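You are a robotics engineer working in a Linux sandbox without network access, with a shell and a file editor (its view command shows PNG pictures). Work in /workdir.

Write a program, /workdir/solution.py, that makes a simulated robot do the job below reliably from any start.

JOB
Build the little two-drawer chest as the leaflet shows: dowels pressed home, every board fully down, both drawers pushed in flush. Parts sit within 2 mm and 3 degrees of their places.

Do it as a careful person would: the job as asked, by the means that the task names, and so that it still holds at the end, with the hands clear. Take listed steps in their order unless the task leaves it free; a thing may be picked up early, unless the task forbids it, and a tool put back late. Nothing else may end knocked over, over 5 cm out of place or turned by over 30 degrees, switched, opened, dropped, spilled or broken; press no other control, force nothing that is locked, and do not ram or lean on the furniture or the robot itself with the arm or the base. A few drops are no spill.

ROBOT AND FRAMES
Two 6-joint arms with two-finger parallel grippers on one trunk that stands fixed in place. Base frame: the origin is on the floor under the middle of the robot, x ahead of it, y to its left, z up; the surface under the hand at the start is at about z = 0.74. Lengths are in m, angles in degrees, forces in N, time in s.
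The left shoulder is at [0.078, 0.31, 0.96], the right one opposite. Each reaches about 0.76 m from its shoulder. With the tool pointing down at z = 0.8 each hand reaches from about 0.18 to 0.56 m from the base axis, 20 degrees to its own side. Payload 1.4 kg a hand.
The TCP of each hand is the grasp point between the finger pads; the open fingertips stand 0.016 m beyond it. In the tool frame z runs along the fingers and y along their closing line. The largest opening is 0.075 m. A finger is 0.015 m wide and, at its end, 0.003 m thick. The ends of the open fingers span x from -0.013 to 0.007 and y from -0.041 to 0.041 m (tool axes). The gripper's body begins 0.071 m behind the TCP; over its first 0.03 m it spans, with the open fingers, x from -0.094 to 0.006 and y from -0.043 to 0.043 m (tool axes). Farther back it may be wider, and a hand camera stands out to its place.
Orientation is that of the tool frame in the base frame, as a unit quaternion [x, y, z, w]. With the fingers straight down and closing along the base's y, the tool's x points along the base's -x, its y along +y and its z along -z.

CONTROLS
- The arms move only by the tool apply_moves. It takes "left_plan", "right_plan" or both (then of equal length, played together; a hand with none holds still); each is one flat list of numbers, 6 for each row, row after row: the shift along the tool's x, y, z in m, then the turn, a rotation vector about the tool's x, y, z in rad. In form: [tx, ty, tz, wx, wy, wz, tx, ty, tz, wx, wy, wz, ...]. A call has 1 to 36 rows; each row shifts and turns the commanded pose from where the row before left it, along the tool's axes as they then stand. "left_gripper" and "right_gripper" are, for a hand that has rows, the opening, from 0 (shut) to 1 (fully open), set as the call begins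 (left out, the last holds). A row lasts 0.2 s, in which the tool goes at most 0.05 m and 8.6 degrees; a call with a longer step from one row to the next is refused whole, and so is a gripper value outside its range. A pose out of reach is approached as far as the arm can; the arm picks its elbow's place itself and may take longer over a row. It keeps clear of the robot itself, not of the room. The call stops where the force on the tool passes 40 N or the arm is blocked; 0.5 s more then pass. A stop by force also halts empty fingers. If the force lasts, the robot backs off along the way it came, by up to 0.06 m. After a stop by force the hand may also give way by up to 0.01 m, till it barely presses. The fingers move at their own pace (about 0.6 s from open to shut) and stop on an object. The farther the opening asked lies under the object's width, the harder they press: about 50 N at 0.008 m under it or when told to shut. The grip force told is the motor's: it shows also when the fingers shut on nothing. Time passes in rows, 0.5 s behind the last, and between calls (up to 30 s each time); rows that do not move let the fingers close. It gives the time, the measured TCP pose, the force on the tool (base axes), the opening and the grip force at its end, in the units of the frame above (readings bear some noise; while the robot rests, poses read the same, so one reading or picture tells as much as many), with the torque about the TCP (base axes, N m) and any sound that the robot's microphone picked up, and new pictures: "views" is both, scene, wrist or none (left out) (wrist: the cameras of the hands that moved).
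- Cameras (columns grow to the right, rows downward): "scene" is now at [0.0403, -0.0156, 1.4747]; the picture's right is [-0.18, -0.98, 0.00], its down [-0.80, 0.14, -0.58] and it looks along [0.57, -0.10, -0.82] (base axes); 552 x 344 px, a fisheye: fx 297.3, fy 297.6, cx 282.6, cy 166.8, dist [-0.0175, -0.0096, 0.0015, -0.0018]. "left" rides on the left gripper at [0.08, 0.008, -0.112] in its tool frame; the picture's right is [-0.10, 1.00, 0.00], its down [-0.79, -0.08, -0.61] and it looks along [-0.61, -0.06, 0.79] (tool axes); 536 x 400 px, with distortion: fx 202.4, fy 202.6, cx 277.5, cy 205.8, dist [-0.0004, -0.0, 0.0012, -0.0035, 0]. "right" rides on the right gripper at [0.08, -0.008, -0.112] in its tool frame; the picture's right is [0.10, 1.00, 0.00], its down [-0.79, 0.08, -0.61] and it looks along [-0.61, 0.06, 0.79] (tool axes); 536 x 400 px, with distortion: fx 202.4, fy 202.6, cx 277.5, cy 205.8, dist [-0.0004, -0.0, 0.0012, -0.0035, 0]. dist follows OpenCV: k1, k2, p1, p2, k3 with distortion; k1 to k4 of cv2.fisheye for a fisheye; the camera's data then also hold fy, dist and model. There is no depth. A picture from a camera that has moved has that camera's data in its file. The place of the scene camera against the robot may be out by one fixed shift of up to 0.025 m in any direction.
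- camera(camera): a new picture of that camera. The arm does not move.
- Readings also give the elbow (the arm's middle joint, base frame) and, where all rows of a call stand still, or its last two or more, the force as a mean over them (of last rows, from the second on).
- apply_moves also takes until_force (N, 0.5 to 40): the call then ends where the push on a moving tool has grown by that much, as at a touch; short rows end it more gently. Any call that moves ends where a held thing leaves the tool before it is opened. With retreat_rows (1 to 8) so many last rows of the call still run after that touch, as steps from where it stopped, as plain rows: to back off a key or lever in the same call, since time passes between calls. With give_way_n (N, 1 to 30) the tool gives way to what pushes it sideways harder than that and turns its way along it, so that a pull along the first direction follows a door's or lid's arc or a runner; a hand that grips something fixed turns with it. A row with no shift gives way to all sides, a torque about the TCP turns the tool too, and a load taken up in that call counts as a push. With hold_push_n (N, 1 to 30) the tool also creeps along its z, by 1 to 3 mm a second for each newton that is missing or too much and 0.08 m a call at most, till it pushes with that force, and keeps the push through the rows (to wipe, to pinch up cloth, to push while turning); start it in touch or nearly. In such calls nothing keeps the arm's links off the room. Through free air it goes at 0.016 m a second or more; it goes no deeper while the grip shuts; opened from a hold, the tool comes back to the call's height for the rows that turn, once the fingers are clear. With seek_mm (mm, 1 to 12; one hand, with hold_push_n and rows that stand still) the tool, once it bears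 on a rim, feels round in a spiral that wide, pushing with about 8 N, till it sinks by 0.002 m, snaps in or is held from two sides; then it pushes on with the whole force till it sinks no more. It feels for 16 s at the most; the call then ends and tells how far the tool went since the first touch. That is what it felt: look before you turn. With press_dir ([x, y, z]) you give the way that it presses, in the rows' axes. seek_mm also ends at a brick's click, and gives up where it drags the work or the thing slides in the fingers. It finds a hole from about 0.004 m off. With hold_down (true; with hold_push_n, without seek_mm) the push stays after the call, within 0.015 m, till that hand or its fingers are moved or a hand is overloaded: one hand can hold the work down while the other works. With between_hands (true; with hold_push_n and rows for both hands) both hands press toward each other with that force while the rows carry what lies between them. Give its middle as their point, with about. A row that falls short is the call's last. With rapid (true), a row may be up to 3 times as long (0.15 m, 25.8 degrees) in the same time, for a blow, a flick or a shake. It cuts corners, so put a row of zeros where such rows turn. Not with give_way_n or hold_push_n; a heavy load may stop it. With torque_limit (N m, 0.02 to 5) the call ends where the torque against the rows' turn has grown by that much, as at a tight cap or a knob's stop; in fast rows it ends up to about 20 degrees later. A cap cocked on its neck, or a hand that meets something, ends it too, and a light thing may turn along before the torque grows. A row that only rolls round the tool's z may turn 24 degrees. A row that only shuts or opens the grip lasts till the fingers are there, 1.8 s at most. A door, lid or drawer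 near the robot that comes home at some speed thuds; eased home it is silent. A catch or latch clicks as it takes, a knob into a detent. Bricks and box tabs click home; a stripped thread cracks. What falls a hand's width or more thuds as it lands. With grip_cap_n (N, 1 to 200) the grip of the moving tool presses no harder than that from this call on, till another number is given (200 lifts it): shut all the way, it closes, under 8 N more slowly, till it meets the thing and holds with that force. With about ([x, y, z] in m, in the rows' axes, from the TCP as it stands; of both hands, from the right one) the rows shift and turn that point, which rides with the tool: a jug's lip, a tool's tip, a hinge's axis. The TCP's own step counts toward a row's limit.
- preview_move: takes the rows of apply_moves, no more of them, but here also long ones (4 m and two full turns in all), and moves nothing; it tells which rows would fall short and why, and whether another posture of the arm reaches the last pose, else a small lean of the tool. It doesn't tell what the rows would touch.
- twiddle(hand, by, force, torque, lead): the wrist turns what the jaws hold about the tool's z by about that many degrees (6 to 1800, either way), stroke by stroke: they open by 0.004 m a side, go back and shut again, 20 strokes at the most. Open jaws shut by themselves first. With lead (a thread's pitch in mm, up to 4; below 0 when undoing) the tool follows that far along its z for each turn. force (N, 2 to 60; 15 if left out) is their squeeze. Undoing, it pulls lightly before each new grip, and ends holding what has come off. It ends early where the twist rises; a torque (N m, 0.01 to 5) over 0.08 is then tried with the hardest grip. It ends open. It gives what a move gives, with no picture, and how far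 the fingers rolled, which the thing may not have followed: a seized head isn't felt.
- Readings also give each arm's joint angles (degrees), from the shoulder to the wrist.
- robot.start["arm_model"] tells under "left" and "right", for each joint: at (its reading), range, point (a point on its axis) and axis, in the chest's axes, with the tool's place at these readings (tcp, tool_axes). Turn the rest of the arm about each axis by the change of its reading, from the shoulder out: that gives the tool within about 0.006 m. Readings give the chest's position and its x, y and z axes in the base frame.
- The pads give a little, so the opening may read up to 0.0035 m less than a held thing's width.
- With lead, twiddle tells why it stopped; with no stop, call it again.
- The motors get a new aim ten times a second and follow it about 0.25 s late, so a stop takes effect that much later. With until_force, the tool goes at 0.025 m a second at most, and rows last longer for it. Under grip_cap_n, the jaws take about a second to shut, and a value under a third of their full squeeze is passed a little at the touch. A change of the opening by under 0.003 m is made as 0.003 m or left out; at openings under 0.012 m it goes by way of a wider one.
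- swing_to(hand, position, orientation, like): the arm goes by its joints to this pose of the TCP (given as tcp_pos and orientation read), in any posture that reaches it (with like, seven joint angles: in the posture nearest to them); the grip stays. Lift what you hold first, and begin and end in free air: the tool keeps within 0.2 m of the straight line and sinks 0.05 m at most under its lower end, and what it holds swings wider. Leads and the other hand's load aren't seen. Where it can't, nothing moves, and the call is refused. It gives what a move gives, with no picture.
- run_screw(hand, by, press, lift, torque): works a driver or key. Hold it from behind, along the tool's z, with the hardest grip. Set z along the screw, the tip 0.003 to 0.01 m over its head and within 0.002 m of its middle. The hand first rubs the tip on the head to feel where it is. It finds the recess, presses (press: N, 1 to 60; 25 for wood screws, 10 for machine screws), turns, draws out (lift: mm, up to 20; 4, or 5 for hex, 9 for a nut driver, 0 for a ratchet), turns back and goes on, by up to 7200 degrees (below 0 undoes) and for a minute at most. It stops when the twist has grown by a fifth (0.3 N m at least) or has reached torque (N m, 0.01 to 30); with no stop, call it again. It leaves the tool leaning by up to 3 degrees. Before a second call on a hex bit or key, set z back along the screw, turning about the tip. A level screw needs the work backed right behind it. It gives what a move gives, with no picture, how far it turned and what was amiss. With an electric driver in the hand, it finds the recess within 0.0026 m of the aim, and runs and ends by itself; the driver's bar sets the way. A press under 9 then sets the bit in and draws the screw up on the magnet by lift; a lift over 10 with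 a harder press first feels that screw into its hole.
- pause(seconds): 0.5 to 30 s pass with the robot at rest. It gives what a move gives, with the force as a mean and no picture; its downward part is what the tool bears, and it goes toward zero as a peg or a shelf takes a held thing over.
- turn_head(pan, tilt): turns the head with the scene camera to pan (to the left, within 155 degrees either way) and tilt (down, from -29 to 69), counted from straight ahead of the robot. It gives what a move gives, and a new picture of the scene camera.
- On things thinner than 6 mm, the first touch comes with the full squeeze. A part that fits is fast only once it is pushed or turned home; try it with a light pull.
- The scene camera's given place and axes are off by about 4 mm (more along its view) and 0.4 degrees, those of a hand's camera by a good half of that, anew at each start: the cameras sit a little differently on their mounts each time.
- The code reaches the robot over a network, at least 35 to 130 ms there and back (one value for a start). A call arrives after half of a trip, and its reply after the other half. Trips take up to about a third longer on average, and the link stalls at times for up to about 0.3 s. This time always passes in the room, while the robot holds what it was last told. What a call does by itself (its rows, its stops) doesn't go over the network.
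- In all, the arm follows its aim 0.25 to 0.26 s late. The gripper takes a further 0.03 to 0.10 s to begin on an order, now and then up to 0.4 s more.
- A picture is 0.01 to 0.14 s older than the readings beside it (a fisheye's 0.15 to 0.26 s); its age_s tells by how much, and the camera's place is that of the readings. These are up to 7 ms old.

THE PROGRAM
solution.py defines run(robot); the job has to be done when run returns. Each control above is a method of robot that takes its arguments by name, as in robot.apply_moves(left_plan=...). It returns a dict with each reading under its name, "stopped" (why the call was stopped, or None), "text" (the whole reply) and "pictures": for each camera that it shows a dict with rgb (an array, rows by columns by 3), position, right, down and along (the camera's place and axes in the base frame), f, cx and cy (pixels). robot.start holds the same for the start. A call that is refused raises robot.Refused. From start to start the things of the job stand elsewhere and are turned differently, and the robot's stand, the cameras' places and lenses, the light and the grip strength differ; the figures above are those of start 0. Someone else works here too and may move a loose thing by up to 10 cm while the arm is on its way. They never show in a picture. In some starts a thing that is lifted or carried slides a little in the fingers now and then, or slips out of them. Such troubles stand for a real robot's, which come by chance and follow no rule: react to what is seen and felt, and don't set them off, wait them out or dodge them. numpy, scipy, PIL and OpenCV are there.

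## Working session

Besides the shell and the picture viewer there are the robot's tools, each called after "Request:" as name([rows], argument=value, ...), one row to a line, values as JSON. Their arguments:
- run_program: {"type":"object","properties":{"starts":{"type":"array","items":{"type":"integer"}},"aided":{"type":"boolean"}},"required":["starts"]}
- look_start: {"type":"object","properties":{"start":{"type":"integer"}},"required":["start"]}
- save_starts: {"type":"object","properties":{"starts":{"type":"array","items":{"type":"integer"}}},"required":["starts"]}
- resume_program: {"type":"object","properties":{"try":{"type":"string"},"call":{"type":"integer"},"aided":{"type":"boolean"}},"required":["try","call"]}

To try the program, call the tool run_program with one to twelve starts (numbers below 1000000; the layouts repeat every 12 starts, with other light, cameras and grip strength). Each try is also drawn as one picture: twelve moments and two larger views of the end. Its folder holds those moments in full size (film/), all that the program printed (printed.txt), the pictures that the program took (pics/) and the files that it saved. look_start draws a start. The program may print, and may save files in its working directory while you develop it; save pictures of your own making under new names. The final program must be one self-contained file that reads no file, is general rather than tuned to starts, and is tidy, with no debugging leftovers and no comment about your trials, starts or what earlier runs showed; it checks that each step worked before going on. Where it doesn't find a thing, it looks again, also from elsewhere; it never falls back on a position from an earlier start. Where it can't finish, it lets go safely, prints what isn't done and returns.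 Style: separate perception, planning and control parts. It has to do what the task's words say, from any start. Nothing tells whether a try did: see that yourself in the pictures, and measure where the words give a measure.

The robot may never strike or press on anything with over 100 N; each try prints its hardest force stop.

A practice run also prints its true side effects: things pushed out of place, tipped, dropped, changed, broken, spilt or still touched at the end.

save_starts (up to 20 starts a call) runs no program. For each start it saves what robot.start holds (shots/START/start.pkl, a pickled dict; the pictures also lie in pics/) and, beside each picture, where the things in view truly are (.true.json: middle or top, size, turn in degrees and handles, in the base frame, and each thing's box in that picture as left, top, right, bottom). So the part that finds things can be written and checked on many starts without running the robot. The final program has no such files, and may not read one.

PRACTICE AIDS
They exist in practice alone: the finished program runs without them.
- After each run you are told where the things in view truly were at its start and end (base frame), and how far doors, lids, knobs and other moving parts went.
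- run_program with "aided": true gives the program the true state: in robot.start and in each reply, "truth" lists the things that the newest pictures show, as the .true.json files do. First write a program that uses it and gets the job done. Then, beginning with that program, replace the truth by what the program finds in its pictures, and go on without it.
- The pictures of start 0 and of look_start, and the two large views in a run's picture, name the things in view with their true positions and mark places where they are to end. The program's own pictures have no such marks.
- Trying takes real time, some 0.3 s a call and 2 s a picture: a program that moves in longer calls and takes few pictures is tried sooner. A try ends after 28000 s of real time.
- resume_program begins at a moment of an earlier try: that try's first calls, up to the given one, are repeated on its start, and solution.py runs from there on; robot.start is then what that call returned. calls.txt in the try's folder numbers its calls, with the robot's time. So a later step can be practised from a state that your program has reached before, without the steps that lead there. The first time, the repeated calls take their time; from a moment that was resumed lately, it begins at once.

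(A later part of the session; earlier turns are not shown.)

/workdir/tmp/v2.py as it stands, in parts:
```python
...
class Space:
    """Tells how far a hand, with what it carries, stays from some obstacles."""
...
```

```bash
cd /workdir; cat dev/lg.sh; grep -n -E "TROUBLE|== (pick|nudge|take|lay_out|set_down|still)|dowels \[" runs/042_start170/log.txt | cut -c1-260 | head -90
```

```text
#!/bin/bash
# usage: lg.sh RUN from to [regex] [width]
awk -v a=$2 -v b=$3 '{n=substr($1,2)+0} /^\[/ && n>=a && n<=b' /workdir/runs/$1/log.txt | grep -E "${4:-.}" | sed -E "s/np.float64//g;s/ unseen \[\]//;s/, /,/g;s/\.0([],])/\1/g;s/; the commanded pose is now the measured one//g;s/the (left|right) tool went since the first touch/went/;s/,'stopped in row [0-9]+ \((left|right) hand\)': '[^']*'//;s/it sank and bears again,or is held from two sides/SANK/;s/stopped in row/row/;s/^\[([0-9]+) [0-9]+s\]/\1/" | cut -c1-${5:-190}
43:[65 163s] dowels [([-20.7, -178.2, 18.0], [-21.0, -178.0, 18.0]), ([279.9, -172.9, -4.3], [280.0, -174.0, -5.0]), ([278.4, -239.7, -4.3], [278.0, -241.0, -5.0]), ([-62.6, -202.2, 3.8], [-63.0, -202.0, 4.0]), ([79.9, -146.7, 4.2], [80.0, -147.0, 4.0]), ([-12
44:[65 163s] == pick [-20.7, -178.2, 18.0] [-21.0, -178.0, 18.0] left 0.0 False known 7 empty 6
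71:[100 233s] == pick [-11.4, -47.3, 4.3] [-11.0, -48.0, 4.0] left -0.6 True known 6 empty 5
79:[111 255s] == lay_out ('left', [-7.4, 0.0, 12.9], [-0.98, 0.0, -0.2], 19.5)
85:[120 273s] == pick [-131.3, -88.2, 43.8] [-131.0, -88.0, 44.0] right -0.2 False known 5 empty 5
120:[178 393s] == pick [80.2, -146.7, 4.2] [80.0, -147.0, 4.0] left -2.8 True known 4 empty 4
125:[188 415s] TROUBLE stopped in row 1 (left hand): the force on the tool passed its limit at 40 N (the readings are from after the stop); the commanded pose is now the measured one
130:[197 428s] dowels [([280.2, -171.8, -4.6], [280.0, -174.0, -5.0]), ([278.8, -238.9, -5.0], [278.0, -241.0, -5.0]), ([-62.2, -201.9, 4.3], [-63.0, -202.0, 4.0]), ([82.9, -149.8, 3.7], [82.0, -148.0, 4.0])]
131:[197 428s] == pick [82.9, -149.8, 3.7] [82.0, -148.0, 4.0] left -0.4 True known 4 empty 4
138:[211 477s] dowels [([280.1, -172.0, -4.7], [280.0, -174.0, -5.0]), ([278.6, -238.9, -5.0], [278.0, -241.0, -5.0]), ([-61.9, -202.0, 4.4], [-63.0, -202.0, 4.0])]
140:[213 484s] == still_there [-61.8, -201.9, 4.4] True
141:[213 484s] == take drawer ([-111.3, -348.9, 0.3], [-0.1, 0.1, 82.8]) ([-106.0, -300.0, 36.0], 83.0, 0) left -0.2 [116.2, 3.3, 60.7] [ 0.   -0.21 -0.98]
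149:[222 497s] == set_down drawer ([-163.0, -361.0, 0.0], [0.0, 0.0, 63.0])
158:[232 514s] dowels [([280.3, -172.4, -4.7], [280.0, -174.0, -5.0]), ([278.6, -238.9, -5.0], [278.0, -241.0, -5.0]), ([-62.8, -201.7, 4.5], [-63.0, -202.0, 4.0]), ([83.0, -147.8, 3.8], [82.0, -148.0, 4.0])]
159:[232 514s] == nudge [280.3, -172.4, -4.7] [280.0, -174.0, -5.0] left -0.0 known 4 empty 4
166:[243 543s] dowels [([278.3, -239.0, -5.0], [278.0, -241.0, -5.0]), ([-62.8, -201.7, 4.5], [-63.0, -202.0, 4.0]), ([83.0, -147.8, 3.8], [82.0, -148.0, 4.0]), ([272.0, -167.8, -4.5], [273.0, -170.0, -5.0])]
167:[243 543s] == nudge [272.0, -167.8, -4.5] [273.0, -170.0, -5.0] left -0.0 known 4 empty 4
174:[257 575s] dowels [([277.9, -238.8, -5.0], [278.0, -241.0, -5.0]), ([-62.8, -201.7, 4.5], [-63.0, -202.0, 4.0]), ([83.0, -147.8, 3.8], [82.0, -148.0, 4.0]), ([265.6, -164.5, -4.1], [266.0, -166.0, -5.0]), ([-107.8, -252.8, 3.5], [-63.0, -202.0, 4.0]), ([-8
175:[257 575s] == nudge [265.6, -164.5, -4.1] [266.0, -166.0, -5.0] left -0.0 known 6 empty 4
184:[272 610s] dowels [([277.8, -238.8, -5.0], [278.0, -241.0, -5.0]), ([-62.8, -201.7, 4.5], [-63.0, -202.0, 4.0]), ([83.0, -147.8, 3.8], [82.0, -148.0, 4.0]), ([-107.8, -252.8, 3.5], [-63.0, -202.0, 4.0]), ([-83.8, -265.4, 3.5], [-63.0, -202.0, 4.0]), ([260.
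185:[272 610s] == pick [136.5, -222.2, 67.7] [82.0, -148.0, 4.0] left -0.8 True known 7 empty 4
190:[279 623s] TROUBLE the left fingers have missed their hold
193:[284 631s] == nudge [278.0, -239.3, -5.1] [278.0, -241.0, -5.0] right -1.4 known 6 empty 4
198:[296 675s] dowels [([-62.8, -201.7, 4.5], [262.0, -165.0, -5.0]), ([83.0, -147.8, 3.8], [262.0, -165.0, -5.0]), ([-107.8, -252.8, 3.5], [262.0, -165.0, -5.0]), ([-83.8, -265.4, 3.5], [275.0, -242.0, -5.0]), ([261.4, -163.2, -4.1], [262.0, -165.0, -5.0]), (
199:[296 675s] == nudge [261.4, -163.2, -4.1] [262.0, -165.0, -5.0] left -0.2 known 6 empty 4
205:[305 700s] dowels [([-62.8, -201.7, 4.5], [117.0, 2.0, 21.0]), ([83.0, -147.8, 3.8], [117.0, 2.0, 21.0]), ([-107.8, -252.8, 3.5], [117.0, 2.0, 21.0]), ([-83.8, -265.4, 3.5], [117.0, 2.0, 21.0]), ([274.7, -240.0, -4.5], [275.0, -242.0, -5.0]), ([255.5, -161
206:[305 700s] == nudge [255.5, -161.3, -4.2] [255.0, -162.0, -5.0] left -0.2 known 6 empty 4
213:[316 734s] dowels [([-62.8, -201.7, 4.5], [249.0, -160.0, -5.0]), ([83.0, -147.8, 3.8], [249.0, -160.0, -5.0]), ([-107.8, -252.8, 3.5], [249.0, -160.0, -5.0]), ([-83.8, -265.4, 3.5], [249.0, -160.0, -5.0]), ([274.7, -239.5, -4.6], [275.0, -242.0, -5.0]), (
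214:[316 734s] == pick [248.4, -157.6, -4.7] [249.0, -160.0, -5.0] left -2.7 True known 6 empty 4
222:[329 755s] == lay_out ('left', [1.4, -0.2, 15.3], [0.03, 1.0, 0.01], 30.0)
229:[340 777s] == pick [-110.9, -88.1, 44.2] [-111.0, -88.0, 44.0] right -0.2 False known 4 empty 4
265:[393 890s] == nudge [274.7, -240.3, -5.0] [275.0, -242.0, -5.0] right -1.0 known 3 empty 3
270:[404 921s] dowels [([-62.1, -202.3, 4.2], [82.0, -148.0, 4.0]), ([83.4, -147.9, 3.8], [82.0, -148.0, 4.0]), ([266.4, -243.7, -4.2], [265.0, -244.0, -5.0]), ([328.9, -269.1, -4.3], [265.0, -244.0, -5.0])]
271:[404 921s] == nudge [266.4, -243.7, -4.2] [265.0, -244.0, -5.0] right -1.4 known 4 empty 3
279:[421 971s] dowels [([-62.2, -202.3, 4.2], [82.0, -148.0, 4.0]), ([82.7, -147.8, 4.2], [82.0, -148.0, 4.0]), ([258.8, -246.9, -5.1], [258.0, -248.0, -5.0])]
280:[421 971s] == nudge [258.8, -246.9, -5.1] [258.0, -248.0, -5.0] left -3.2 known 3 empty 3
285:[431 994s] dowels [([-62.2, -202.3, 4.2], [253.0, -246.0, -5.0]), ([82.7, -147.8, 4.2], [253.0, -246.0, -5.0]), ([252.4, -246.1, -4.0], [253.0, -246.0, -5.0])]
286:[431 994s] == nudge [252.4, -246.1, -4.0] [253.0, -246.0, -5.0] left -0.1 known 3 empty 3
293:[446 1020s] dowels [([-62.2, -202.3, 4.2], [246.0, -244.0, -5.0]), ([82.7, -147.8, 4.2], [246.0, -244.0, -5.0]), ([244.8, -241.9, -4.1], [246.0, -244.0, -5.0])]
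294:[446 1020s] == nudge [244.8, -241.9, -4.1] [246.0, -244.0, -5.0] left -0.0 known 3 empty 3
301:[462 1059s] dowels [([-62.2, -202.3, 4.2], [45.0, 2.0, 21.0]), ([82.7, -147.8, 4.2], [45.0, 2.0, 21.0]), ([237.9, -237.4, -4.2], [237.0, -239.0, -5.0])]
302:[462 1059s] == nudge [237.9, -237.4, -4.2] [237.0, -239.0, -5.0] left -0.0 known 3 empty 3
307:[472 1095s] dowels [([-62.2, -202.3, 4.2], [45.0, 2.0, 21.0]), ([82.7, -147.8, 4.2], [45.0, 2.0, 21.0]), ([230.0, -230.8, -4.2], [230.0, -236.0, -5.0])]
308:[472 1095s] == nudge [-62.2, -202.3, 4.2] [45.0, 2.0, 21.0] right -7.2 known 3 empty 3
313:[482 1126s] dowels [([82.7, -147.8, 4.2], [45.0, 2.0, 21.0]), ([230.0, -230.8, -4.2], [230.0, -236.0, -5.0]), ([-70.8, -211.2, 3.7], [-72.0, -210.0, 4.0])]
314:[482 1126s] == pick [-70.8, -211.2, 3.7] [-72.0, -210.0, 4.0] right -1.2 False known 3 empty 3
356:[543 1242s] == pick [82.3, -147.6, 4.1] [45.0, 2.0, 21.0] left -0.3 True known 2 empty 2
362:[556 1272s] == lay_out ('left', [1.7, 0.0, 13.9], [0.95, 0.0, -0.32], 19.5)
367:[565 1287s] == pick [-132.9, -88.9, 44.2] [-132.0, -89.0, 44.0] right -0.2 False known 2 empty 2
404:[622 1405s] == pick [230.9, -235.4, -5.2] [46.0, -126.0, 21.0] right -12.7 True known 1 empty 1
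406:[625 1416s] == still_there [231.3, -235.6, -5.1] True
416:[640 1446s] TROUBLE the right fingers have missed their hold
420:[649 1473s] dowels [([293.2, -263.6, -4.1], [295.0, -266.0, -5.0])]
421:[649 1473s] == nudge [293.2, -263.6, -4.1] [295.0, -266.0, -5.0] right -0.9 known 1 empty 1
427:[665 1532s] dowels [([280.6, -272.6, -4.2], [282.0, -270.0, -5.0])]
428:[665 1532s] == nudge [280.6, -272.6, -4.2] [282.0, -270.0, -5.0] right -1.5 known 1 empty 1
433:[676 1559s] dowels [([271.8, -270.6, -4.3], [270.0, -272.0, -5.0])]
434:[676 1559s] == nudge [271.8, -270.6, -4.3] [270.0, -272.0, -5.0] right -5.4 known 1 empty 1
436:[678 1564s] == pick [268.2, -271.9, -4.4] [270.0, -272.0, -5.0] right -12.0 True known 1 empty 1
438:[680 1568s] == still_there [267.7, -271.7, -4.1] True
445:[691 1587s] TROUBLE the right fingers have missed their hold
448:[698 1607s] dowels [([294.2, -265.6, -4.3], [294.0, -268.0, -5.0])]
449:[698 1607s] == nudge [294.2, -265.6, -4.3] [294.0, -268.0, -5.0] right -0.9 known 1 empty 1
454:[709 1647s] dowels [([281.9, -262.2, -4.4], [283.0, -265.0, -5.0])]
455:[709 1647s] == nudge [281.9, -262.2, -4.4] [283.0, -265.0, -5.0] right -1.3 known 1 empty 1
462:[725 1694s] dowels [([281.0, -266.9, -4.3], [281.0, -269.0, -5.0])]
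463:[725 1694s] == nudge [281.0, -266.9, -4.3] [281.0, -269.0, -5.0] right -1.4 known 1 empty 1
471:[743 1755s] dowels [([274.5, -271.8, -4.3], [274.0, -271.0, -5.0])]
472:[743 1755s] == nudge [274.5, -271.8, -4.3] [274.0, -271.0, -5.0] right -3.5 known 1 empty 1
474:[745 1764s] == nudge [273.1, -270.1, -4.5] [274.0, -271.0, -5.0] right -1.9 known 1 empty 1
479:[754 1781s] dowels [([268.7, -269.9, -4.2], [269.0, -271.0, -5.0])]
480:[754 1781s] TROUBLE no loose dowel can be taken
483:[760 1799s] dowels [([269.1, -267.4, -4.3], [269.0, -271.0, -5.0])]
484:[760 1799s] == nudge [269.1, -267.4, -4.3] [269.0, -271.0, -5.0] right -1.6 known 1 empty 1
486:[763 1814s] == nudge [268.8, -269.9, -4.6] [269.0, -271.0, -5.0] right -11.3 known 1 empty 1
491:[775 1836s] dowels [([261.4, -271.7, -4.2], [261.0, -273.0, -5.0])]
492:[775 1836s] TROUBLE no loose dowel can be taken
495:[781 1854s] dowels [([261.4, -271.4, -4.3], [261.0, -273.0, -5.0])]
496:[781 1854s] == pick [261.4, -271.4, -4.3] [261.0, -273.0, -5.0] right -11.2 True known 1 empty 1
498:[784 1869s] == still_there [261.0, -271.5, -4.2] True
509:[800 1893s] TROUBLE the right fingers have missed their hold
513:[809 1919s] dowels [([232.5, -347.4, -4.3], [232.0, -351.0, -5.0])]
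514:[809 1919s] == pick [232.5, -347.4, -4.3] [232.0, -351.0, -5.0] right -4.0 True known 1 empty 1
516:[812 1934s] == still_there [233.2, -350.1, -5.1] True
524:[826 1959s] == lay_out ('right', [4.7, -0.0, 14.1], [0.68, -0.0, -0.73], 17.0)
529:[834 1979s] == pick [-114.1, -88.4, 44.2] [-115.0, -88.0, 44.0] right -0.2 False known 1 empty 1
620:[968 2234s] == take partition ([0.1, 185.1, 0.4], [0.2, -0.1, 0.0]) ([-7.0, 185.0, 42.0], 0.0, 0) left -0.2 [-9.3, 0.0, 70.7] [ 0.21  0.   -0.98]
645:[996 2295s] == take right side ([0.1, 231.9, 0.4], [0.1, -0.2, -0.2]) ([-1.0, 232.0, 42.0], 0.0, 0) left -0.2 [-9.3, 0.0, 70.7] [ 0.21  0.   -0.98]
669:[1023 2351s] == take left side ([0.1, 279.3, 0.7], [0.0, -0.3, 0.1]) ([-1.0, 279.0, 42.0], 0.0, 0) left -0.2 [-9.3, 0.0, 70.7] [ 0.21  0.   -0.98]
700:[1059 2423s] == take back ([-0.1, 322.8, 0.7], [0.1, 0.3, 0.2]) ([-1.0, 322.0, 37.0], 90.0, 0) left -1.2 [19.5, 0.0, 70.0] [ 0.34  0.   -0.94]
```

```bash
cd /workdir; cat src/*.py > solution.py; python3 -m py_compile solution.py; cp solution.py tmp/v2.py; awk 'length>130' solution.py | wc -l
```

```text
0
```

Request:
run_program(starts=[174,175,176,177,178,179,180,181,182,183,184,185])

```text
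start 174: the program ran to its end; ended at 1754 s after 921 calls; force stops 4, the hardest at 43 N; side effects: none; picture: runs/043_start174/film.png
truly, at the start (base frame, m): chest plinth middle [0.588, -0.048, 0.757], turned -92.0 degrees; chest side middle [0.512, 0.234, 0.791], turned -92.0 degrees; chest partition middle [0.503, 0.14, 0.791], turned -92.0 degrees; chest side middle [0.511, 0.187, 0.791], turned -92.0 degrees; hardboard back middle [0.514, 0.277, 0.786], turned -2.0 degrees; chest top middle [0.403, -0.041, 0.794], turned -92.0 degrees; trinket drawer middle [0.401, -0.335, 0.785], turned -156.0 degrees; trinket drawer middle [0.58, -0.328, 0.785], turned -92.0 degrees; fluted dowel middle [0.42, -0.194, 0.753], turned 112.0 degrees; fluted dowel middle [0.537, -0.196, 0.753], turned 50.0 degrees; fluted dowel middle [0.682, -0.267, 0.75], turned -33.0 degrees; purple t-shirt middle [0.529, 0.457, 0.773], its own corners (two of the hem, then the upper outer ends) [[0.551, 0.401, 0.741], [0.504, 0.451, 0.741], [0.54, 0.563, 0.744], [0.565, 0.485, 0.741]], the middle of its top edge [0.559, 0.47, 0.802], 18% lying open; blue work board middle [0.503, -0.045, 0.757], turned -92.0 degrees; folded teal t-shirt middle [0.51, -0.583, 0.771], turned -89.0 degrees
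truly, at the end (base frame, m): chest plinth middle [0.442, -0.045, 0.757], turned -92.0 degrees; chest side middle [0.39, 0.239, 0.779], turned -92.0 degrees; chest partition middle [0.435, -0.045, 0.808], turned -92.0 degrees; chest side middle [0.437, -0.172, 0.808], turned -92.0 degrees; hardboard back middle [0.367, 0.28, 0.786], turned -2.0 degrees; chest top middle [0.227, -0.011, 0.794], turned -92.0 degrees; trinket drawer middle [0.253, -0.335, 0.785], turned -156.0 degrees; trinket drawer middle [0.431, -0.328, 0.785], turned -92.0 degrees; fluted dowel middle [0.476, 0.081, 0.77], turned -54.0 degrees; folded teal t-shirt middle [0.51, -0.583, 0.771], turned -89.0 degrees; purple t-shirt middle [0.529, 0.457, 0.773], its own corners (two of the hem, then the upper outer ends) [[0.551, 0.401, 0.741], [0.504, 0.451, 0.741], [0.54, 0.563, 0.744], [0.565, 0.485, 0.741]], the middle of its top edge [0.559, 0.47, 0.802], 18% lying open; folded teal t-shirt middle [0.518, -0.578, 0.75], turned -91.0 degrees
Trying again: stopped in row 7 (right hand): the held thing left the tool
Trying again: stopped in row 6 (left hand): the held thing left the tool
Trying again: the left side is not where it was
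Trying again: the left fingers have missed their hold
Trying again: the left fingers have missed their hold
Trying again: the left fingers have missed their hold
Trying again: the left fingers have missed their hold
Stopped: the left fingers have missed their hold.  Not done: the partition and the sides, the back, the top, the drawers
Trying again: stopped in row 8 (right hand): the force on the tool passed its limit at 41 N (the readings are from after the stop)
Trying again: stopped in row 10 (right hand): the force on the tool passed its limit at 43 N (the readings are from after the stop)
Trying again: stopped in row 9 (right hand): the force on the tool passed its limit at 40 N (the readings are from after the stop)
Stopped: stopped in row 7 (right hand): the force on the tool passed its limit at 43 N (the readings are from after the stop); the commanded pose is now the measured one.  Not done: putting the work board back

start 175: the program ran to its end; ended at 2181 s after 1066 calls; force stops 0; side effects: none; picture: runs/043_start175/film.png
truly, at the start (base frame, m): chest plinth middle [0.571, 0.168, 0.757], turned -89.0 degrees; chest side middle [0.483, 0.446, 0.791], turned -89.0 degrees; chest partition middle [0.477, 0.352, 0.791], turned -89.0 degrees; chest side middle [0.483, 0.399, 0.791], turned -89.0 degrees; hardboard back middle [0.482, 0.489, 0.786], turned 1.0 degrees; chest top middle [0.386, 0.166, 0.794], turned -89.0 degrees; trinket drawer middle [0.404, -0.114, 0.785], turned -89.0 degrees; trinket drawer middle [0.607, -0.119, 0.785], turned -146.0 degrees; fluted dowel middle [0.395, -0.045, 0.753], turned 62.0 degrees; fluted dowel middle [0.659, -0.006, 0.753], turned -97.0 degrees; fluted dowel middle [0.436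, 0.008, 0.753], turned -91.0 degrees; fluted dowel middle [0.678, 0.116, 0.744], turned 14.0 degrees; fluted dowel middle [0.416, -0.034, 0.753], turned 76.0 degrees; blue work board middle [0.486, 0.167, 0.757], turned -89.0 degrees; folded teal t-shirt middle [0.51, -0.383, 0.771], turned -89.0 degrees; folded teal t-shirt middle [0.518, -0.378, 0.75], turned -91.0 degrees
truly, at the end (base frame, m): chest plinth middle [0.566, 0.17, 0.757], turned -89.0 degrees; chest side middle [0.564, 0.298, 0.808], turned -89.0 degrees; chest partition middle [0.56, 0.17, 0.808], turned -89.0 degrees; chest side middle [0.568, 0.042, 0.808], turned -89.0 degrees; chest top middle [0.566, 0.17, 0.861], turned -89.0 degrees; trinket drawer middle [0.55, 0.106, 0.802], turned -90.0 degrees; trinket drawer middle [0.546, 0.233, 0.802], turned -90.0 degrees; folded teal t-shirt middle [0.51, -0.383, 0.771], turned -89.0 degrees; purple t-shirt middle [0.529, 0.657, 0.773], its own corners (two of the hem, then the upper outer ends) [[0.551, 0.601, 0.741], [0.504, 0.651, 0.741], [0.54, 0.763, 0.744], [0.565, 0.685, 0.741]], the middle of its top edge [0.559, 0.67, 0.802], 18% lying open; folded teal t-shirt middle [0.518, -0.378, 0.75], turned -91.0 degrees
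Trying again: no hand can pull the drawer
Trying again: no hand can pull the drawer
Trying again: no hand can pull the drawer
Trying again: no hand can pull the drawer

start 176: the program ran to its end; ended at 2337 s after 1106 calls; force stops 0; side effects: none; picture: runs/043_start176/film.png
truly, at the start (base frame, m): chest plinth middle [0.6, -0.012, 0.757], turned -91.0 degrees; chest side middle [0.521, 0.269, 0.791], turned -91.0 degrees; chest partition middle [0.512, 0.175, 0.791], turned -91.0 degrees; chest side middle [0.52, 0.222, 0.791], turned -91.0 degrees; hardboard back middle [0.522, 0.312, 0.786], turned -1.0 degrees; chest top middle [0.415, -0.008, 0.794], turned -91.0 degrees; trinket drawer middle [0.425, -0.288, 0.785], turned -91.0 degrees; trinket drawer middle [0.568, -0.29, 0.785], turned 178.0 degrees; fluted dowel middle [0.429, -0.216, 0.753], turned 95.0 degrees; fluted dowel middle [0.628, -0.167, 0.753], turned 60.0 degrees; fluted dowel middle [0.597, -0.163, 0.753], turned 101.0 degrees; fluted dowel middle [0.651, -0.228, 0.753], turned 146.0 degrees; purple t-shirt middle [0.529, 0.507, 0.773], its own corners (two of the hem, then the upper outer ends) [[0.551, 0.451, 0.741], [0.504, 0.501, 0.741], [0.54, 0.613, 0.744], [0.565, 0.535, 0.741]], the middle of its top edge [0.559, 0.52, 0.802], 18% lying open; blue work board middle [0.515, -0.01, 0.757], turned -91.0 degrees; folded teal t-shirt middle [0.51, -0.533, 0.771], turned -89.0 degrees; folded teal t-shirt middle [0.518, -0.528, 0.75], turned -91.0 degrees
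truly, at the end (base frame, m): chest plinth middle [0.602, -0.009, 0.757], turned -92.0 degrees; chest side middle [0.607, 0.119, 0.808], turned -92.0 degrees; chest partition middle [0.596, -0.009, 0.808], turned -91.0 degrees; chest side middle [0.599, -0.137, 0.808], turned -92.0 degrees; chest top middle [0.602, -0.009, 0.861], turned -92.0 degrees; trinket drawer middle [0.591, 0.056, 0.802], turned -92.0 degrees; trinket drawer middle [0.581, -0.072, 0.802], turned -90.0 degrees; folded teal t-shirt middle [0.51, -0.533, 0.771], turned -89.0 degrees; purple t-shirt middle [0.529, 0.507, 0.773], its own corners (two of the hem, then the upper outer ends) [[0.551, 0.451, 0.741], [0.504, 0.501, 0.741], [0.54, 0.613, 0.744], [0.565, 0.535, 0.741]], the middle of its top edge [0.559, 0.52, 0.802], 18% lying open; folded teal t-shirt middle [0.518, -0.528, 0.75], turned -91.0 degrees
Trying again: the right fingers have missed their hold
Trying again: the left fingers have missed their hold
Trying again: the left fingers have missed their hold
Trying again: the left fingers have missed their hold
Trying again: the left fingers have missed their hold
Trying again: the left fingers have missed their hold
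Trying again: the left fingers have missed their hold
Trying again: the left fingers have missed their hold
Trying again: the left fingers have missed their hold
Stopped: the left fingers have missed their hold.  Not done: the drawers

start 177: the program ran to its end; ended at 1961 s after 963 calls; force stops 0; side effects: none; picture: runs/043_start177/film.png
truly, at the start (base frame, m): chest plinth middle [0.585, 0.1, 0.757], turned -90.0 degrees; chest side middle [0.5, 0.379, 0.791], turned -90.0 degrees; chest partition middle [0.494, 0.285, 0.791], turned -90.0 degrees; chest side middle [0.5, 0.332, 0.791], turned -90.0 degrees; hardboard back middle [0.5, 0.422, 0.786], turned 0.0 degrees; chest top middle [0.4, 0.1, 0.794], turned -90.0 degrees; trinket drawer middle [0.415, -0.18, 0.785], turned -90.0 degrees; trinket drawer middle [0.582, -0.2, 0.785], turned 78.0 degrees; fluted dowel middle [0.492, -0.018, 0.753], turned -57.0 degrees; fluted dowel middle [0.442, -0.048, 0.753], turned -50.0 degrees; fluted dowel middle [0.478, -0.049, 0.753], turned 87.0 degrees; fluted dowel middle [0.585, -0.056, 0.753], turned 99.0 degrees; folded teal t-shirt middle [0.51, -0.433, 0.771], turned -89.0 degrees; folded teal t-shirt middle [0.518, -0.428, 0.75], turned -91.0 degrees; purple t-shirt middle [0.529, 0.607, 0.773], its own corners (two of the hem, then the upper outer ends) [[0.551, 0.551, 0.741], [0.504, 0.601, 0.741], [0.54, 0.713, 0.744], [0.565, 0.635, 0.741]], the middle of its top edge [0.559, 0.62, 0.802], 18% lying open
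truly, at the end (base frame, m): chest plinth middle [0.579, 0.099, 0.757], turned -90.0 degrees; chest side middle [0.58, 0.227, 0.808], turned -91.0 degrees; chest partition middle [0.573, 0.099, 0.808], turned -91.0 degrees; chest side middle [0.579, -0.028, 0.808], turned -90.0 degrees; chest top middle [0.579, 0.099, 0.861], turned -90.0 degrees; trinket drawer middle [0.562, 0.163, 0.802], turned -91.0 degrees; trinket drawer middle [0.561, 0.036, 0.802], turned -91.0 degrees; folded teal t-shirt middle [0.51, -0.433, 0.771], turned -89.0 degrees; purple t-shirt middle [0.529, 0.607, 0.773], its own corners (two of the hem, then the upper outer ends) [[0.551, 0.551, 0.741], [0.504, 0.601, 0.741], [0.54, 0.713, 0.744], [0.565, 0.635, 0.741]], the middle of its top edge [0.559, 0.62, 0.802], 18% lying open; folded teal t-shirt middle [0.518, -0.428, 0.75], turned -91.0 degrees
Trying again: the right fingers have missed their hold

start 178: the program ran to its end; ended at 2069 s after 1019 calls; force stops 1, the hardest at 50 N; side effects: none; picture: runs/043_start178/film.png
truly, at the start (base frame, m): chest plinth middle [0.585, -0.05, 0.757], turned -90.0 degrees; chest side middle [0.5, 0.229, 0.791], turned -90.0 degrees; chest partition middle [0.493, 0.135, 0.791], turned -90.0 degrees; chest side middle [0.5, 0.182, 0.791], turned -90.0 degrees; hardboard back middle [0.5, 0.272, 0.786], turned 0.0 degrees; chest top middle [0.4, -0.05, 0.794], turned -90.0 degrees; trinket drawer middle [0.397, -0.354, 0.785], turned -157.0 degrees; trinket drawer middle [0.687, -0.346, 0.785], turned -104.0 degrees; fluted dowel middle [0.416, -0.201, 0.753], turned -71.0 degrees; fluted dowel middle [0.44, -0.228, 0.767], turned -90.0 degrees;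 fluted dowel middle [0.498, -0.277, 0.753], turned -57.0 degrees; fluted dowel middle [0.557, -0.292, 0.753], turned -79.0 degrees; fluted dowel middle [0.707, -0.133, 0.744], turned -21.0 degrees; purple t-shirt middle [0.529, 0.457, 0.773], its own corners (two of the hem, then the upper outer ends) [[0.551, 0.401, 0.741], [0.504, 0.451, 0.741], [0.54, 0.563, 0.744], [0.565, 0.485, 0.741]], the middle of its top edge [0.559, 0.47, 0.802], 18% lying open; blue work board middle [0.5, -0.05, 0.757], turned -90.0 degrees; folded teal t-shirt middle [0.51, -0.583, 0.771], turned -89.0 degrees
truly, at the end (base frame, m): chest plinth middle [0.588, -0.05, 0.757], turned -90.0 degrees; chest side middle [0.588, 0.077, 0.808], turned -91.0 degrees; chest partition middle [0.581, -0.051, 0.808], turned -91.0 degrees; chest side middle [0.587, -0.178, 0.808], turned -90.0 degrees; chest top middle [0.587, -0.051, 0.861], turned -90.0 degrees; trinket drawer middle [0.571, 0.014, 0.802], turned -91.0 degrees; trinket drawer middle [0.57, -0.115, 0.802], turned -90.0 degrees; folded teal t-shirt middle [0.51, -0.583, 0.771], turned -89.0 degrees; purple t-shirt middle [0.529, 0.457, 0.773], its own corners (two of the hem, then the upper outer ends) [[0.551, 0.401, 0.741], [0.504, 0.451, 0.741], [0.54, 0.563, 0.744], [0.565, 0.485, 0.741]], the middle of its top edge [0.559, 0.47, 0.802], 18% lying open; folded teal t-shirt middle [0.518, -0.578, 0.75], turned -91.0 degrees
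Trying again: no loose dowel can be taken
Trying again: stopped in row 5 (right hand): the force on the tool passed its limit at 50 N (the readings are from after the stop)

start 179: the program ran to its end; ended at 2204 s after 1096 calls; force stops 0; side effects: none; picture: runs/043_start179/film.png
truly, at the start (base frame, m): chest plinth middle [0.635, -0.05, 0.757], turned -90.0 degrees; chest side middle [0.55, 0.229, 0.791], turned -90.0 degrees; chest partition middle [0.543, 0.135, 0.791], turned -90.0 degrees; chest side middle [0.55, 0.182, 0.791], turned -90.0 degrees; hardboard back middle [0.55, 0.272, 0.786], turned 0.0 degrees; chest top middle [0.45, -0.05, 0.794], turned -90.0 degrees; trinket drawer middle [0.424, -0.352, 0.785], turned -138.0 degrees; trinket drawer middle [0.642, -0.362, 0.785], turned -101.0 degrees; fluted dowel middle [0.552, -0.256, 0.753], turned 55.0 degrees; fluted dowel middle [0.703, -0.229, 0.753], turned -54.0 degrees; fluted dowel middle [0.45, -0.205, 0.753], turned 82.0 degrees; fluted dowel middle [0.743, -0.127, 0.744], turned 2.0 degrees; fluted dowel middle [0.556, -0.204, 0.753], turned 70.0 degrees; blue work board middle [0.55, -0.05, 0.757], turned -90.0 degrees
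truly, at the end (base frame, m): chest plinth middle [0.635, -0.052, 0.757], turned -90.0 degrees; chest side middle [0.636, 0.075, 0.808], turned -91.0 degrees; chest partition middle [0.629, -0.052, 0.808], turned -90.0 degrees; chest side middle [0.635, -0.18, 0.808], turned -90.0 degrees; chest top middle [0.635, -0.052, 0.861], turned -90.0 degrees; trinket drawer middle [0.617, 0.012, 0.802], turned -92.0 degrees; trinket drawer middle [0.617, -0.115, 0.802], turned -90.0 degrees; folded teal t-shirt middle [0.56, -0.583, 0.771], turned -89.0 degrees; purple t-shirt middle [0.579, 0.457, 0.773], its own corners (two of the hem, then the upper outer ends) [[0.601, 0.401, 0.741], [0.554, 0.451, 0.741], [0.59, 0.563, 0.744], [0.615, 0.485, 0.741]], the middle of its top edge [0.609, 0.47, 0.802], 18% lying open; folded teal t-shirt middle [0.568, -0.578, 0.75], turned -91.0 degrees

start 180: the program ran to its end; ended at 2128 s after 1080 calls; force stops 0; side effects: none; picture: runs/043_start180/film.png
truly, at the start (base frame, m): chest plinth middle [0.62, 0.015, 0.757], turned -90.0 degrees; chest side middle [0.535, 0.294, 0.791], turned -90.0 degrees; chest partition middle [0.528, 0.2, 0.791], turned -90.0 degrees; chest side middle [0.535, 0.247, 0.791], turned -90.0 degrees; hardboard back middle [0.535, 0.337, 0.786], turned 0.0 degrees; chest top middle [0.435, 0.015, 0.794], turned -90.0 degrees; trinket drawer middle [0.451, -0.265, 0.785], turned -90.0 degrees; trinket drawer middle [0.623, -0.265, 0.785], turned -90.0 degrees; fluted dowel middle [0.51, -0.143, 0.753], turned 88.0 degrees; fluted dowel middle [0.46, -0.189, 0.753], turned 73.0 degrees; fluted dowel middle [0.709, -0.186, 0.753], turned 15.0 degrees; fluted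 dowel middle [0.67, -0.185, 0.753], turned -4.0 degrees; fluted dowel middle [0.737, -0.125, 0.744], turned 5.0 degrees; fluted dowel middle [0.534, -0.136, 0.753], turned 57.0 degrees; purple t-shirt middle [0.579, 0.558, 0.773], its own corners (two of the hem, then the upper outer ends) [[0.601, 0.501, 0.741], [0.554, 0.551, 0.741], [0.589, 0.663, 0.744], [0.615, 0.586, 0.741]], the middle of its top edge [0.609, 0.57, 0.802], 18% lying open; blue work board middle [0.535, 0.015, 0.757], turned -90.0 degrees
truly, at the end (base frame, m): chest plinth middle [0.622, 0.018, 0.757], turned -90.0 degrees; chest side middle [0.622, 0.146, 0.808], turned -90.0 degrees; chest partition middle [0.616, 0.018, 0.808], turned -90.0 degrees; chest side middle [0.623, -0.11, 0.808], turned -90.0 degrees; chest top middle [0.622, 0.018, 0.861], turned -90.0 degrees; trinket drawer middle [0.604, 0.082, 0.802], turned -90.0 degrees; trinket drawer middle [0.604, -0.046, 0.802], turned -91.0 degrees; folded teal t-shirt middle [0.56, -0.483, 0.771], turned -89.0 degrees; purple t-shirt middle [0.579, 0.558, 0.773], its own corners (two of the hem, then the upper outer ends) [[0.601, 0.501, 0.741], [0.554, 0.551, 0.741], [0.589, 0.663, 0.744], [0.615, 0.586, 0.741]], the middle of its top edge [0.609, 0.57, 0.802], 18% lying open; folded teal t-shirt middle [0.569, -0.478, 0.75], turned -91.0 degrees
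Trying again: the drawer has caught on its way in

start 181: the program ran to its end; ended at 2678 s after 1219 calls; force stops 0; side effects: none; picture: runs/043_start181/film.png
truly, at the start (base frame, m): chest plinth middle [0.585, 0.1, 0.757], turned -90.0 degrees; chest side middle [0.5, 0.379, 0.791], turned -90.0 degrees; chest partition middle [0.493, 0.285, 0.791], turned -90.0 degrees; chest side middle [0.5, 0.332, 0.791], turned -90.0 degrees; hardboard back middle [0.5, 0.422, 0.786], turned 0.0 degrees; chest top middle [0.4, 0.1, 0.794], turned -90.0 degrees; trinket drawer middle [0.415, -0.18, 0.785], turned -90.0 degrees; trinket drawer middle [0.56, -0.184, 0.785], turned 174.0 degrees; fluted dowel middle [0.445, -0.107, 0.753], turned 38.0 degrees; fluted dowel middle [0.377, -0.053, 0.753], turned 71.0 degrees; fluted dowel middle [0.698, 0.02, 0.744], turned 135.0 degrees; fluted dowel middle [0.385, -0.107, 0.753], turned -83.0 degrees; blue work board middle [0.5, 0.1, 0.757], turned -90.0 degrees; purple t-shirt middle [0.529, 0.608, 0.773], its own corners (two of the hem, then the upper outer ends) [[0.551, 0.551, 0.741], [0.504, 0.601, 0.741], [0.539, 0.713, 0.744], [0.565, 0.636, 0.741]], the middle of its top edge [0.559, 0.62, 0.802], 18% lying open; folded teal t-shirt middle [0.51, -0.433, 0.771], turned -89.0 degrees; folded teal t-shirt middle [0.518, -0.428, 0.75], turned -91.0 degrees
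truly, at the end (base frame, m): chest plinth middle [0.582, 0.102, 0.757], turned -90.0 degrees; chest side middle [0.582, 0.229, 0.808], turned -89.0 degrees; chest partition middle [0.576, 0.102, 0.808], turned -89.0 degrees; chest side middle [0.583, -0.026, 0.808], turned -90.0 degrees; chest top middle [0.582, 0.102, 0.861], turned -90.0 degrees; trinket drawer middle [0.565, 0.166, 0.802], turned -89.0 degrees; trinket drawer middle [0.565, 0.039, 0.802], turned -89.0 degrees; folded teal t-shirt middle [0.51, -0.433, 0.771], turned -89.0 degrees; purple t-shirt middle [0.529, 0.608, 0.773], its own corners (two of the hem, then the upper outer ends) [[0.551, 0.551, 0.741], [0.504, 0.601, 0.741], [0.539, 0.713, 0.744], [0.565, 0.636, 0.741]], the middle of its top edge [0.559, 0.62, 0.802], 18% lying open; folded teal t-shirt middle [0.518, -0.428, 0.75], turned -91.0 degrees
Trying again: no loose dowel can be taken
Trying again: the left fingers have missed their hold
Trying again: the drawer is not where it was

start 182: the program ran to its end; ended at 2352 s after 1149 calls; force stops 0; side effects: none; picture: runs/043_start182/film.png
truly, at the start (base frame, m): chest plinth middle [0.585, 0.2, 0.757], turned -90.0 degrees; chest side middle [0.5, 0.479, 0.791], turned -90.0 degrees; chest partition middle [0.493, 0.385, 0.791], turned -90.0 degrees; chest side middle [0.5, 0.432, 0.791], turned -90.0 degrees; hardboard back middle [0.5, 0.522, 0.786], turned 0.0 degrees; chest top middle [0.4, 0.2, 0.794], turned -90.0 degrees; trinket drawer middle [0.394, -0.1, 0.785], turned -7.0 degrees; trinket drawer middle [0.587, -0.08, 0.785], turned -90.0 degrees; fluted dowel middle [0.48, 0.022, 0.767], turned -76.0 degrees; fluted dowel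 middle [0.437, -0.002, 0.753], turned 68.0 degrees; fluted dowel middle [0.58, 0.053, 0.753], turned 52.0 degrees; blue work board middle [0.5, 0.2, 0.757], turned -90.0 degrees; folded teal t-shirt middle [0.51, -0.333, 0.771], turned -89.0 degrees; folded teal t-shirt middle [0.518, -0.328, 0.75], turned -91.0 degrees
truly, at the end (base frame, m): chest plinth middle [0.578, 0.199, 0.757], turned -90.0 degrees; chest side middle [0.577, 0.327, 0.808], turned -90.0 degrees; chest partition middle [0.571, 0.199, 0.808], turned -89.0 degrees; chest side middle [0.579, 0.071, 0.808], turned -89.0 degrees; chest top middle [0.577, 0.199, 0.861], turned -90.0 degrees; trinket drawer middle [0.56, 0.262, 0.802], turned -89.0 degrees; trinket drawer middle [0.561, 0.135, 0.802], turned -89.0 degrees; purple t-shirt middle [0.529, 0.707, 0.773], its own corners (two of the hem, then the upper outer ends) [[0.551, 0.651, 0.741], [0.504, 0.701, 0.741], [0.54, 0.813, 0.744], [0.565, 0.735, 0.741]], the middle of its top edge [0.559, 0.72, 0.802], 18% lying open; folded teal t-shirt middle [0.51, -0.333, 0.771], turned -89.0 degrees; folded teal t-shirt middle [0.518, -0.328, 0.75], turned -91.0 degrees; blue work board middle [0.492, 0.197, 0.757], turned -91.0 degrees
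Trying again: the left fingers have missed their hold

start 183: the program ran to its end; ended at 1943 s after 930 calls; force stops 0; side effects: none; picture: runs/043_start183/film.png
truly, at the start (base frame, m): chest plinth middle [0.6, 0.04, 0.757], turned -90.0 degrees; chest side middle [0.516, 0.32, 0.791], turned -90.0 degrees; chest partition middle [0.509, 0.226, 0.791], turned -90.0 degrees; chest side middle [0.516, 0.273, 0.791], turned -90.0 degrees; hardboard back middle [0.516, 0.363, 0.786], turned 0.0 degrees; chest top middle [0.415, 0.041, 0.794], turned -90.0 degrees; trinket drawer middle [0.447, -0.275, 0.785], turned -92.0 degrees; trinket drawer middle [0.601, -0.24, 0.785], turned -90.0 degrees; fluted dowel middle [0.508, -0.168, 0.753], turned -148.0 degrees; fluted dowel middle [0.691, -0.105, 0.753], turned 167.0 degrees; fluted dowel middle [0.648, -0.139, 0.753], turned 43.0 degrees; fluted dowel middle [0.457, -0.179, 0.753], turned -43.0 degrees; fluted dowel middle [0.396, -0.113, 0.753], turned 98.0 degrees; blue work board middle [0.515, 0.041, 0.757], turned -90.0 degrees; purple t-shirt middle [0.529, 0.557, 0.773], its own corners (two of the hem, then the upper outer ends) [[0.551, 0.501, 0.741], [0.504, 0.551, 0.741], [0.54, 0.663, 0.744], [0.565, 0.585, 0.741]], the middle of its top edge [0.559, 0.57, 0.802], 18% lying open
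truly, at the end (base frame, m): chest plinth middle [0.589, 0.041, 0.757], turned -94.0 degrees; chest side middle [0.597, 0.169, 0.808], turned -93.0 degrees; chest partition middle [0.583, 0.042, 0.808], turned -93.0 degrees; chest side middle [0.581, -0.086, 0.808], turned -93.0 degrees; chest top middle [0.589, 0.041, 0.861], turned -94.0 degrees; trinket drawer middle [0.566, -0.021, 0.802], turned -93.0 degrees; trinket drawer middle [0.576, 0.106, 0.802], turned -93.0 degrees; folded teal t-shirt middle [0.51, -0.483, 0.771], turned -89.0 degrees; purple t-shirt middle [0.529, 0.557, 0.773], its own corners (two of the hem, then the upper outer ends) [[0.551, 0.501, 0.741], [0.504, 0.551, 0.741], [0.54, 0.663, 0.744], [0.565, 0.585, 0.741]], the middle of its top edge [0.559, 0.57, 0.802], 18% lying open; folded teal t-shirt middle [0.518, -0.478, 0.75], turned -91.0 degrees

start 184: the program ran to its end; ended at 1748 s after 810 calls; force stops 0; side effects: none; picture: runs/043_start184/film.png
truly, at the start (base frame, m): chest plinth middle [0.584, 0.198, 0.757], turned -89.0 degrees; chest side middle [0.493, 0.475, 0.791], turned -89.0 degrees; chest partition middle [0.488, 0.381, 0.791], turned -89.0 degrees; chest side middle [0.494, 0.428, 0.791], turned -89.0 degrees; hardboard back middle [0.492, 0.518, 0.786], turned 1.0 degrees; chest top middle [0.399, 0.193, 0.794], turned -89.0 degrees; trinket drawer middle [0.377, -0.116, 0.785], turned -76.0 degrees; trinket drawer middle [0.542, -0.086, 0.785], turned 17.0 degrees; fluted dowel middle [0.437, -0.013, 0.753], turned 87.0 degrees; fluted dowel middle [0.398, -0.015, 0.753], turned -171.0 degrees; fluted dowel middle [0.474, 0.041, 0.753], turned 84.0 degrees; fluted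 dowel middle [0.702, 0.056, 0.744], turned -166.0 degrees; blue work board middle [0.499, 0.196, 0.757], turned -89.0 degrees; folded teal t-shirt middle [0.51, -0.333, 0.771], turned -89.0 degrees; folded teal t-shirt middle [0.518, -0.328, 0.75], turned -91.0 degrees
truly, at the end (base frame, m): chest plinth middle [0.443, 0.199, 0.757], turned -89.0 degrees; chest side middle [0.445, 0.071, 0.808], turned -89.0 degrees; chest partition middle [0.366, 0.358, 0.791], turned -91.0 degrees; chest side middle [0.443, 0.199, 0.808], turned -89.0 degrees; hardboard back middle [0.35, 0.519, 0.786], turned 1.0 degrees; chest top middle [0.257, 0.194, 0.794], turned -89.0 degrees; trinket drawer middle [0.234, -0.115, 0.785], turned -76.0 degrees; trinket drawer middle [0.4, -0.085, 0.785], turned 17.0 degrees; purple t-shirt middle [0.529, 0.707, 0.773], its own corners (two of the hem, then the upper outer ends) [[0.551, 0.651, 0.741], [0.504, 0.701, 0.741], [0.54, 0.813, 0.744], [0.565, 0.735, 0.741]], the middle of its top edge [0.559, 0.72, 0.802], 18% lying open; folded teal t-shirt middle [0.51, -0.333, 0.771], turned -89.0 degrees; folded teal t-shirt middle [0.518, -0.328, 0.75], turned -91.0 degrees; blue work board middle [0.357, 0.197, 0.757], turned -89.0 degrees
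Trying again: no loose dowel can be taken
Trying again: stopped in row 6 (left hand): the held thing left the tool
Trying again: the right side is not where it was
Trying again: the left side is not where it was
Trying again: the left side is nowhere to be seen
Trying again: the left side is nowhere to be seen
Trying again: the left side is nowhere to be seen
Trying again: the left side is nowhere to be seen
Trying again: the left side is nowhere to be seen
Stopped: the left side is nowhere to be seen.  Not done: the partition and the sides, the back, the top, the drawers
Trying again: the left side is nowhere to be seen
Trying again: the left side is nowhere to be seen
Trying again: the left side is nowhere to be seen
Stopped: the left side is nowhere to be seen.  Not done: putting the work board back

start 185: the program ran to its end; ended at 1658 s after 822 calls; force stops 4, the hardest at 46 N; side effects: none; picture: runs/043_start185/film.png
truly, at the start (base frame, m): chest plinth middle [0.597, 0.155, 0.757], turned -91.0 degrees; chest side middle [0.518, 0.436, 0.791], turned -91.0 degrees; chest partition middle [0.509, 0.342, 0.791], turned -91.0 degrees; chest side middle [0.517, 0.389, 0.791], turned -91.0 degrees; hardboard back middle [0.519, 0.479, 0.786], turned -1.0 degrees; chest top middle [0.412, 0.159, 0.794], turned -91.0 degrees; trinket drawer middle [0.421, -0.121, 0.785], turned -91.0 degrees; trinket drawer middle [0.613, -0.173, 0.785], turned -96.0 degrees; fluted dowel middle [0.408, -0.019, 0.767], turned -91.0 degrees; fluted dowel middle [0.487, -0.048, 0.753], turned 76.0 degrees; fluted dowel middle [0.497, 0.025, 0.753], turned 10.0 degrees; blue work board middle [0.512, 0.157, 0.757], turned -91.0 degrees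; folded teal t-shirt middle [0.51, -0.383, 0.771], turned -89.0 degrees; folded teal t-shirt middle [0.518, -0.378, 0.75], turned -91.0 degrees
truly, at the end (base frame, m): chest plinth middle [0.443, 0.155, 0.757], turned -91.0 degrees; chest side middle [0.441, 0.027, 0.808], turned -91.0 degrees; chest partition middle [0.374, 0.303, 0.787], turned 29.0 degrees; chest side middle [0.443, 0.156, 0.808], turned -91.0 degrees; hardboard back middle [0.363, 0.479, 0.786], turned -1.0 degrees; chest top middle [0.255, 0.145, 0.794], turned -96.0 degrees; trinket drawer middle [0.226, -0.139, 0.785], turned -110.0 degrees; trinket drawer middle [0.463, -0.173, 0.785], turned -96.0 degrees; folded teal t-shirt middle [0.51, -0.383, 0.771], turned -89.0 degrees; purple t-shirt middle [0.529, 0.658, 0.773], its own corners (two of the hem, then the upper outer ends) [[0.551, 0.601, 0.741], [0.504, 0.651, 0.741], [0.539, 0.763, 0.744], [0.565, 0.686, 0.741]], the middle of its top edge [0.559, 0.67, 0.802], 18% lying open; folded teal t-shirt middle [0.518, -0.378, 0.75], turned -91.0 degrees; blue work board middle [0.358, 0.157, 0.757], turned -91.0 degrees
Trying again: stopped in row 6 (left hand): the held thing left the tool
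Trying again: the partition is not where it was
Trying again: the right side is not where it was
Trying again: the left side is not where it was
Trying again: the left side is nowhere to be seen
Trying again: no hand can bring the left side to its place
Trying again: no hand can bring the left side to its place
Trying again: no hand can bring the left side to its place
Trying again: no hand can bring the left side to its place
Stopped: no hand can bring the left side to its place.  Not done: the partition and the sides, the back, the top, the drawers
Trying again: stopped in row 11 (left hand): the force on the tool passed its limit at 42 N (the readings are from after the stop)
Trying again: stopped in row 3 (left hand): the force on the tool passed its limit at 46 N (the readings are from after the stop)
Trying again: stopped in row 5 (left hand): the force on the tool passed its limit at 42 N (the readings are from after the stop)
Stopped: stopped in row 5 (left hand): the force on the tool passed its limit at 41 N (the readings are from after the stop); the commanded pose is now the measured one.  Not done: putting the work board back
```

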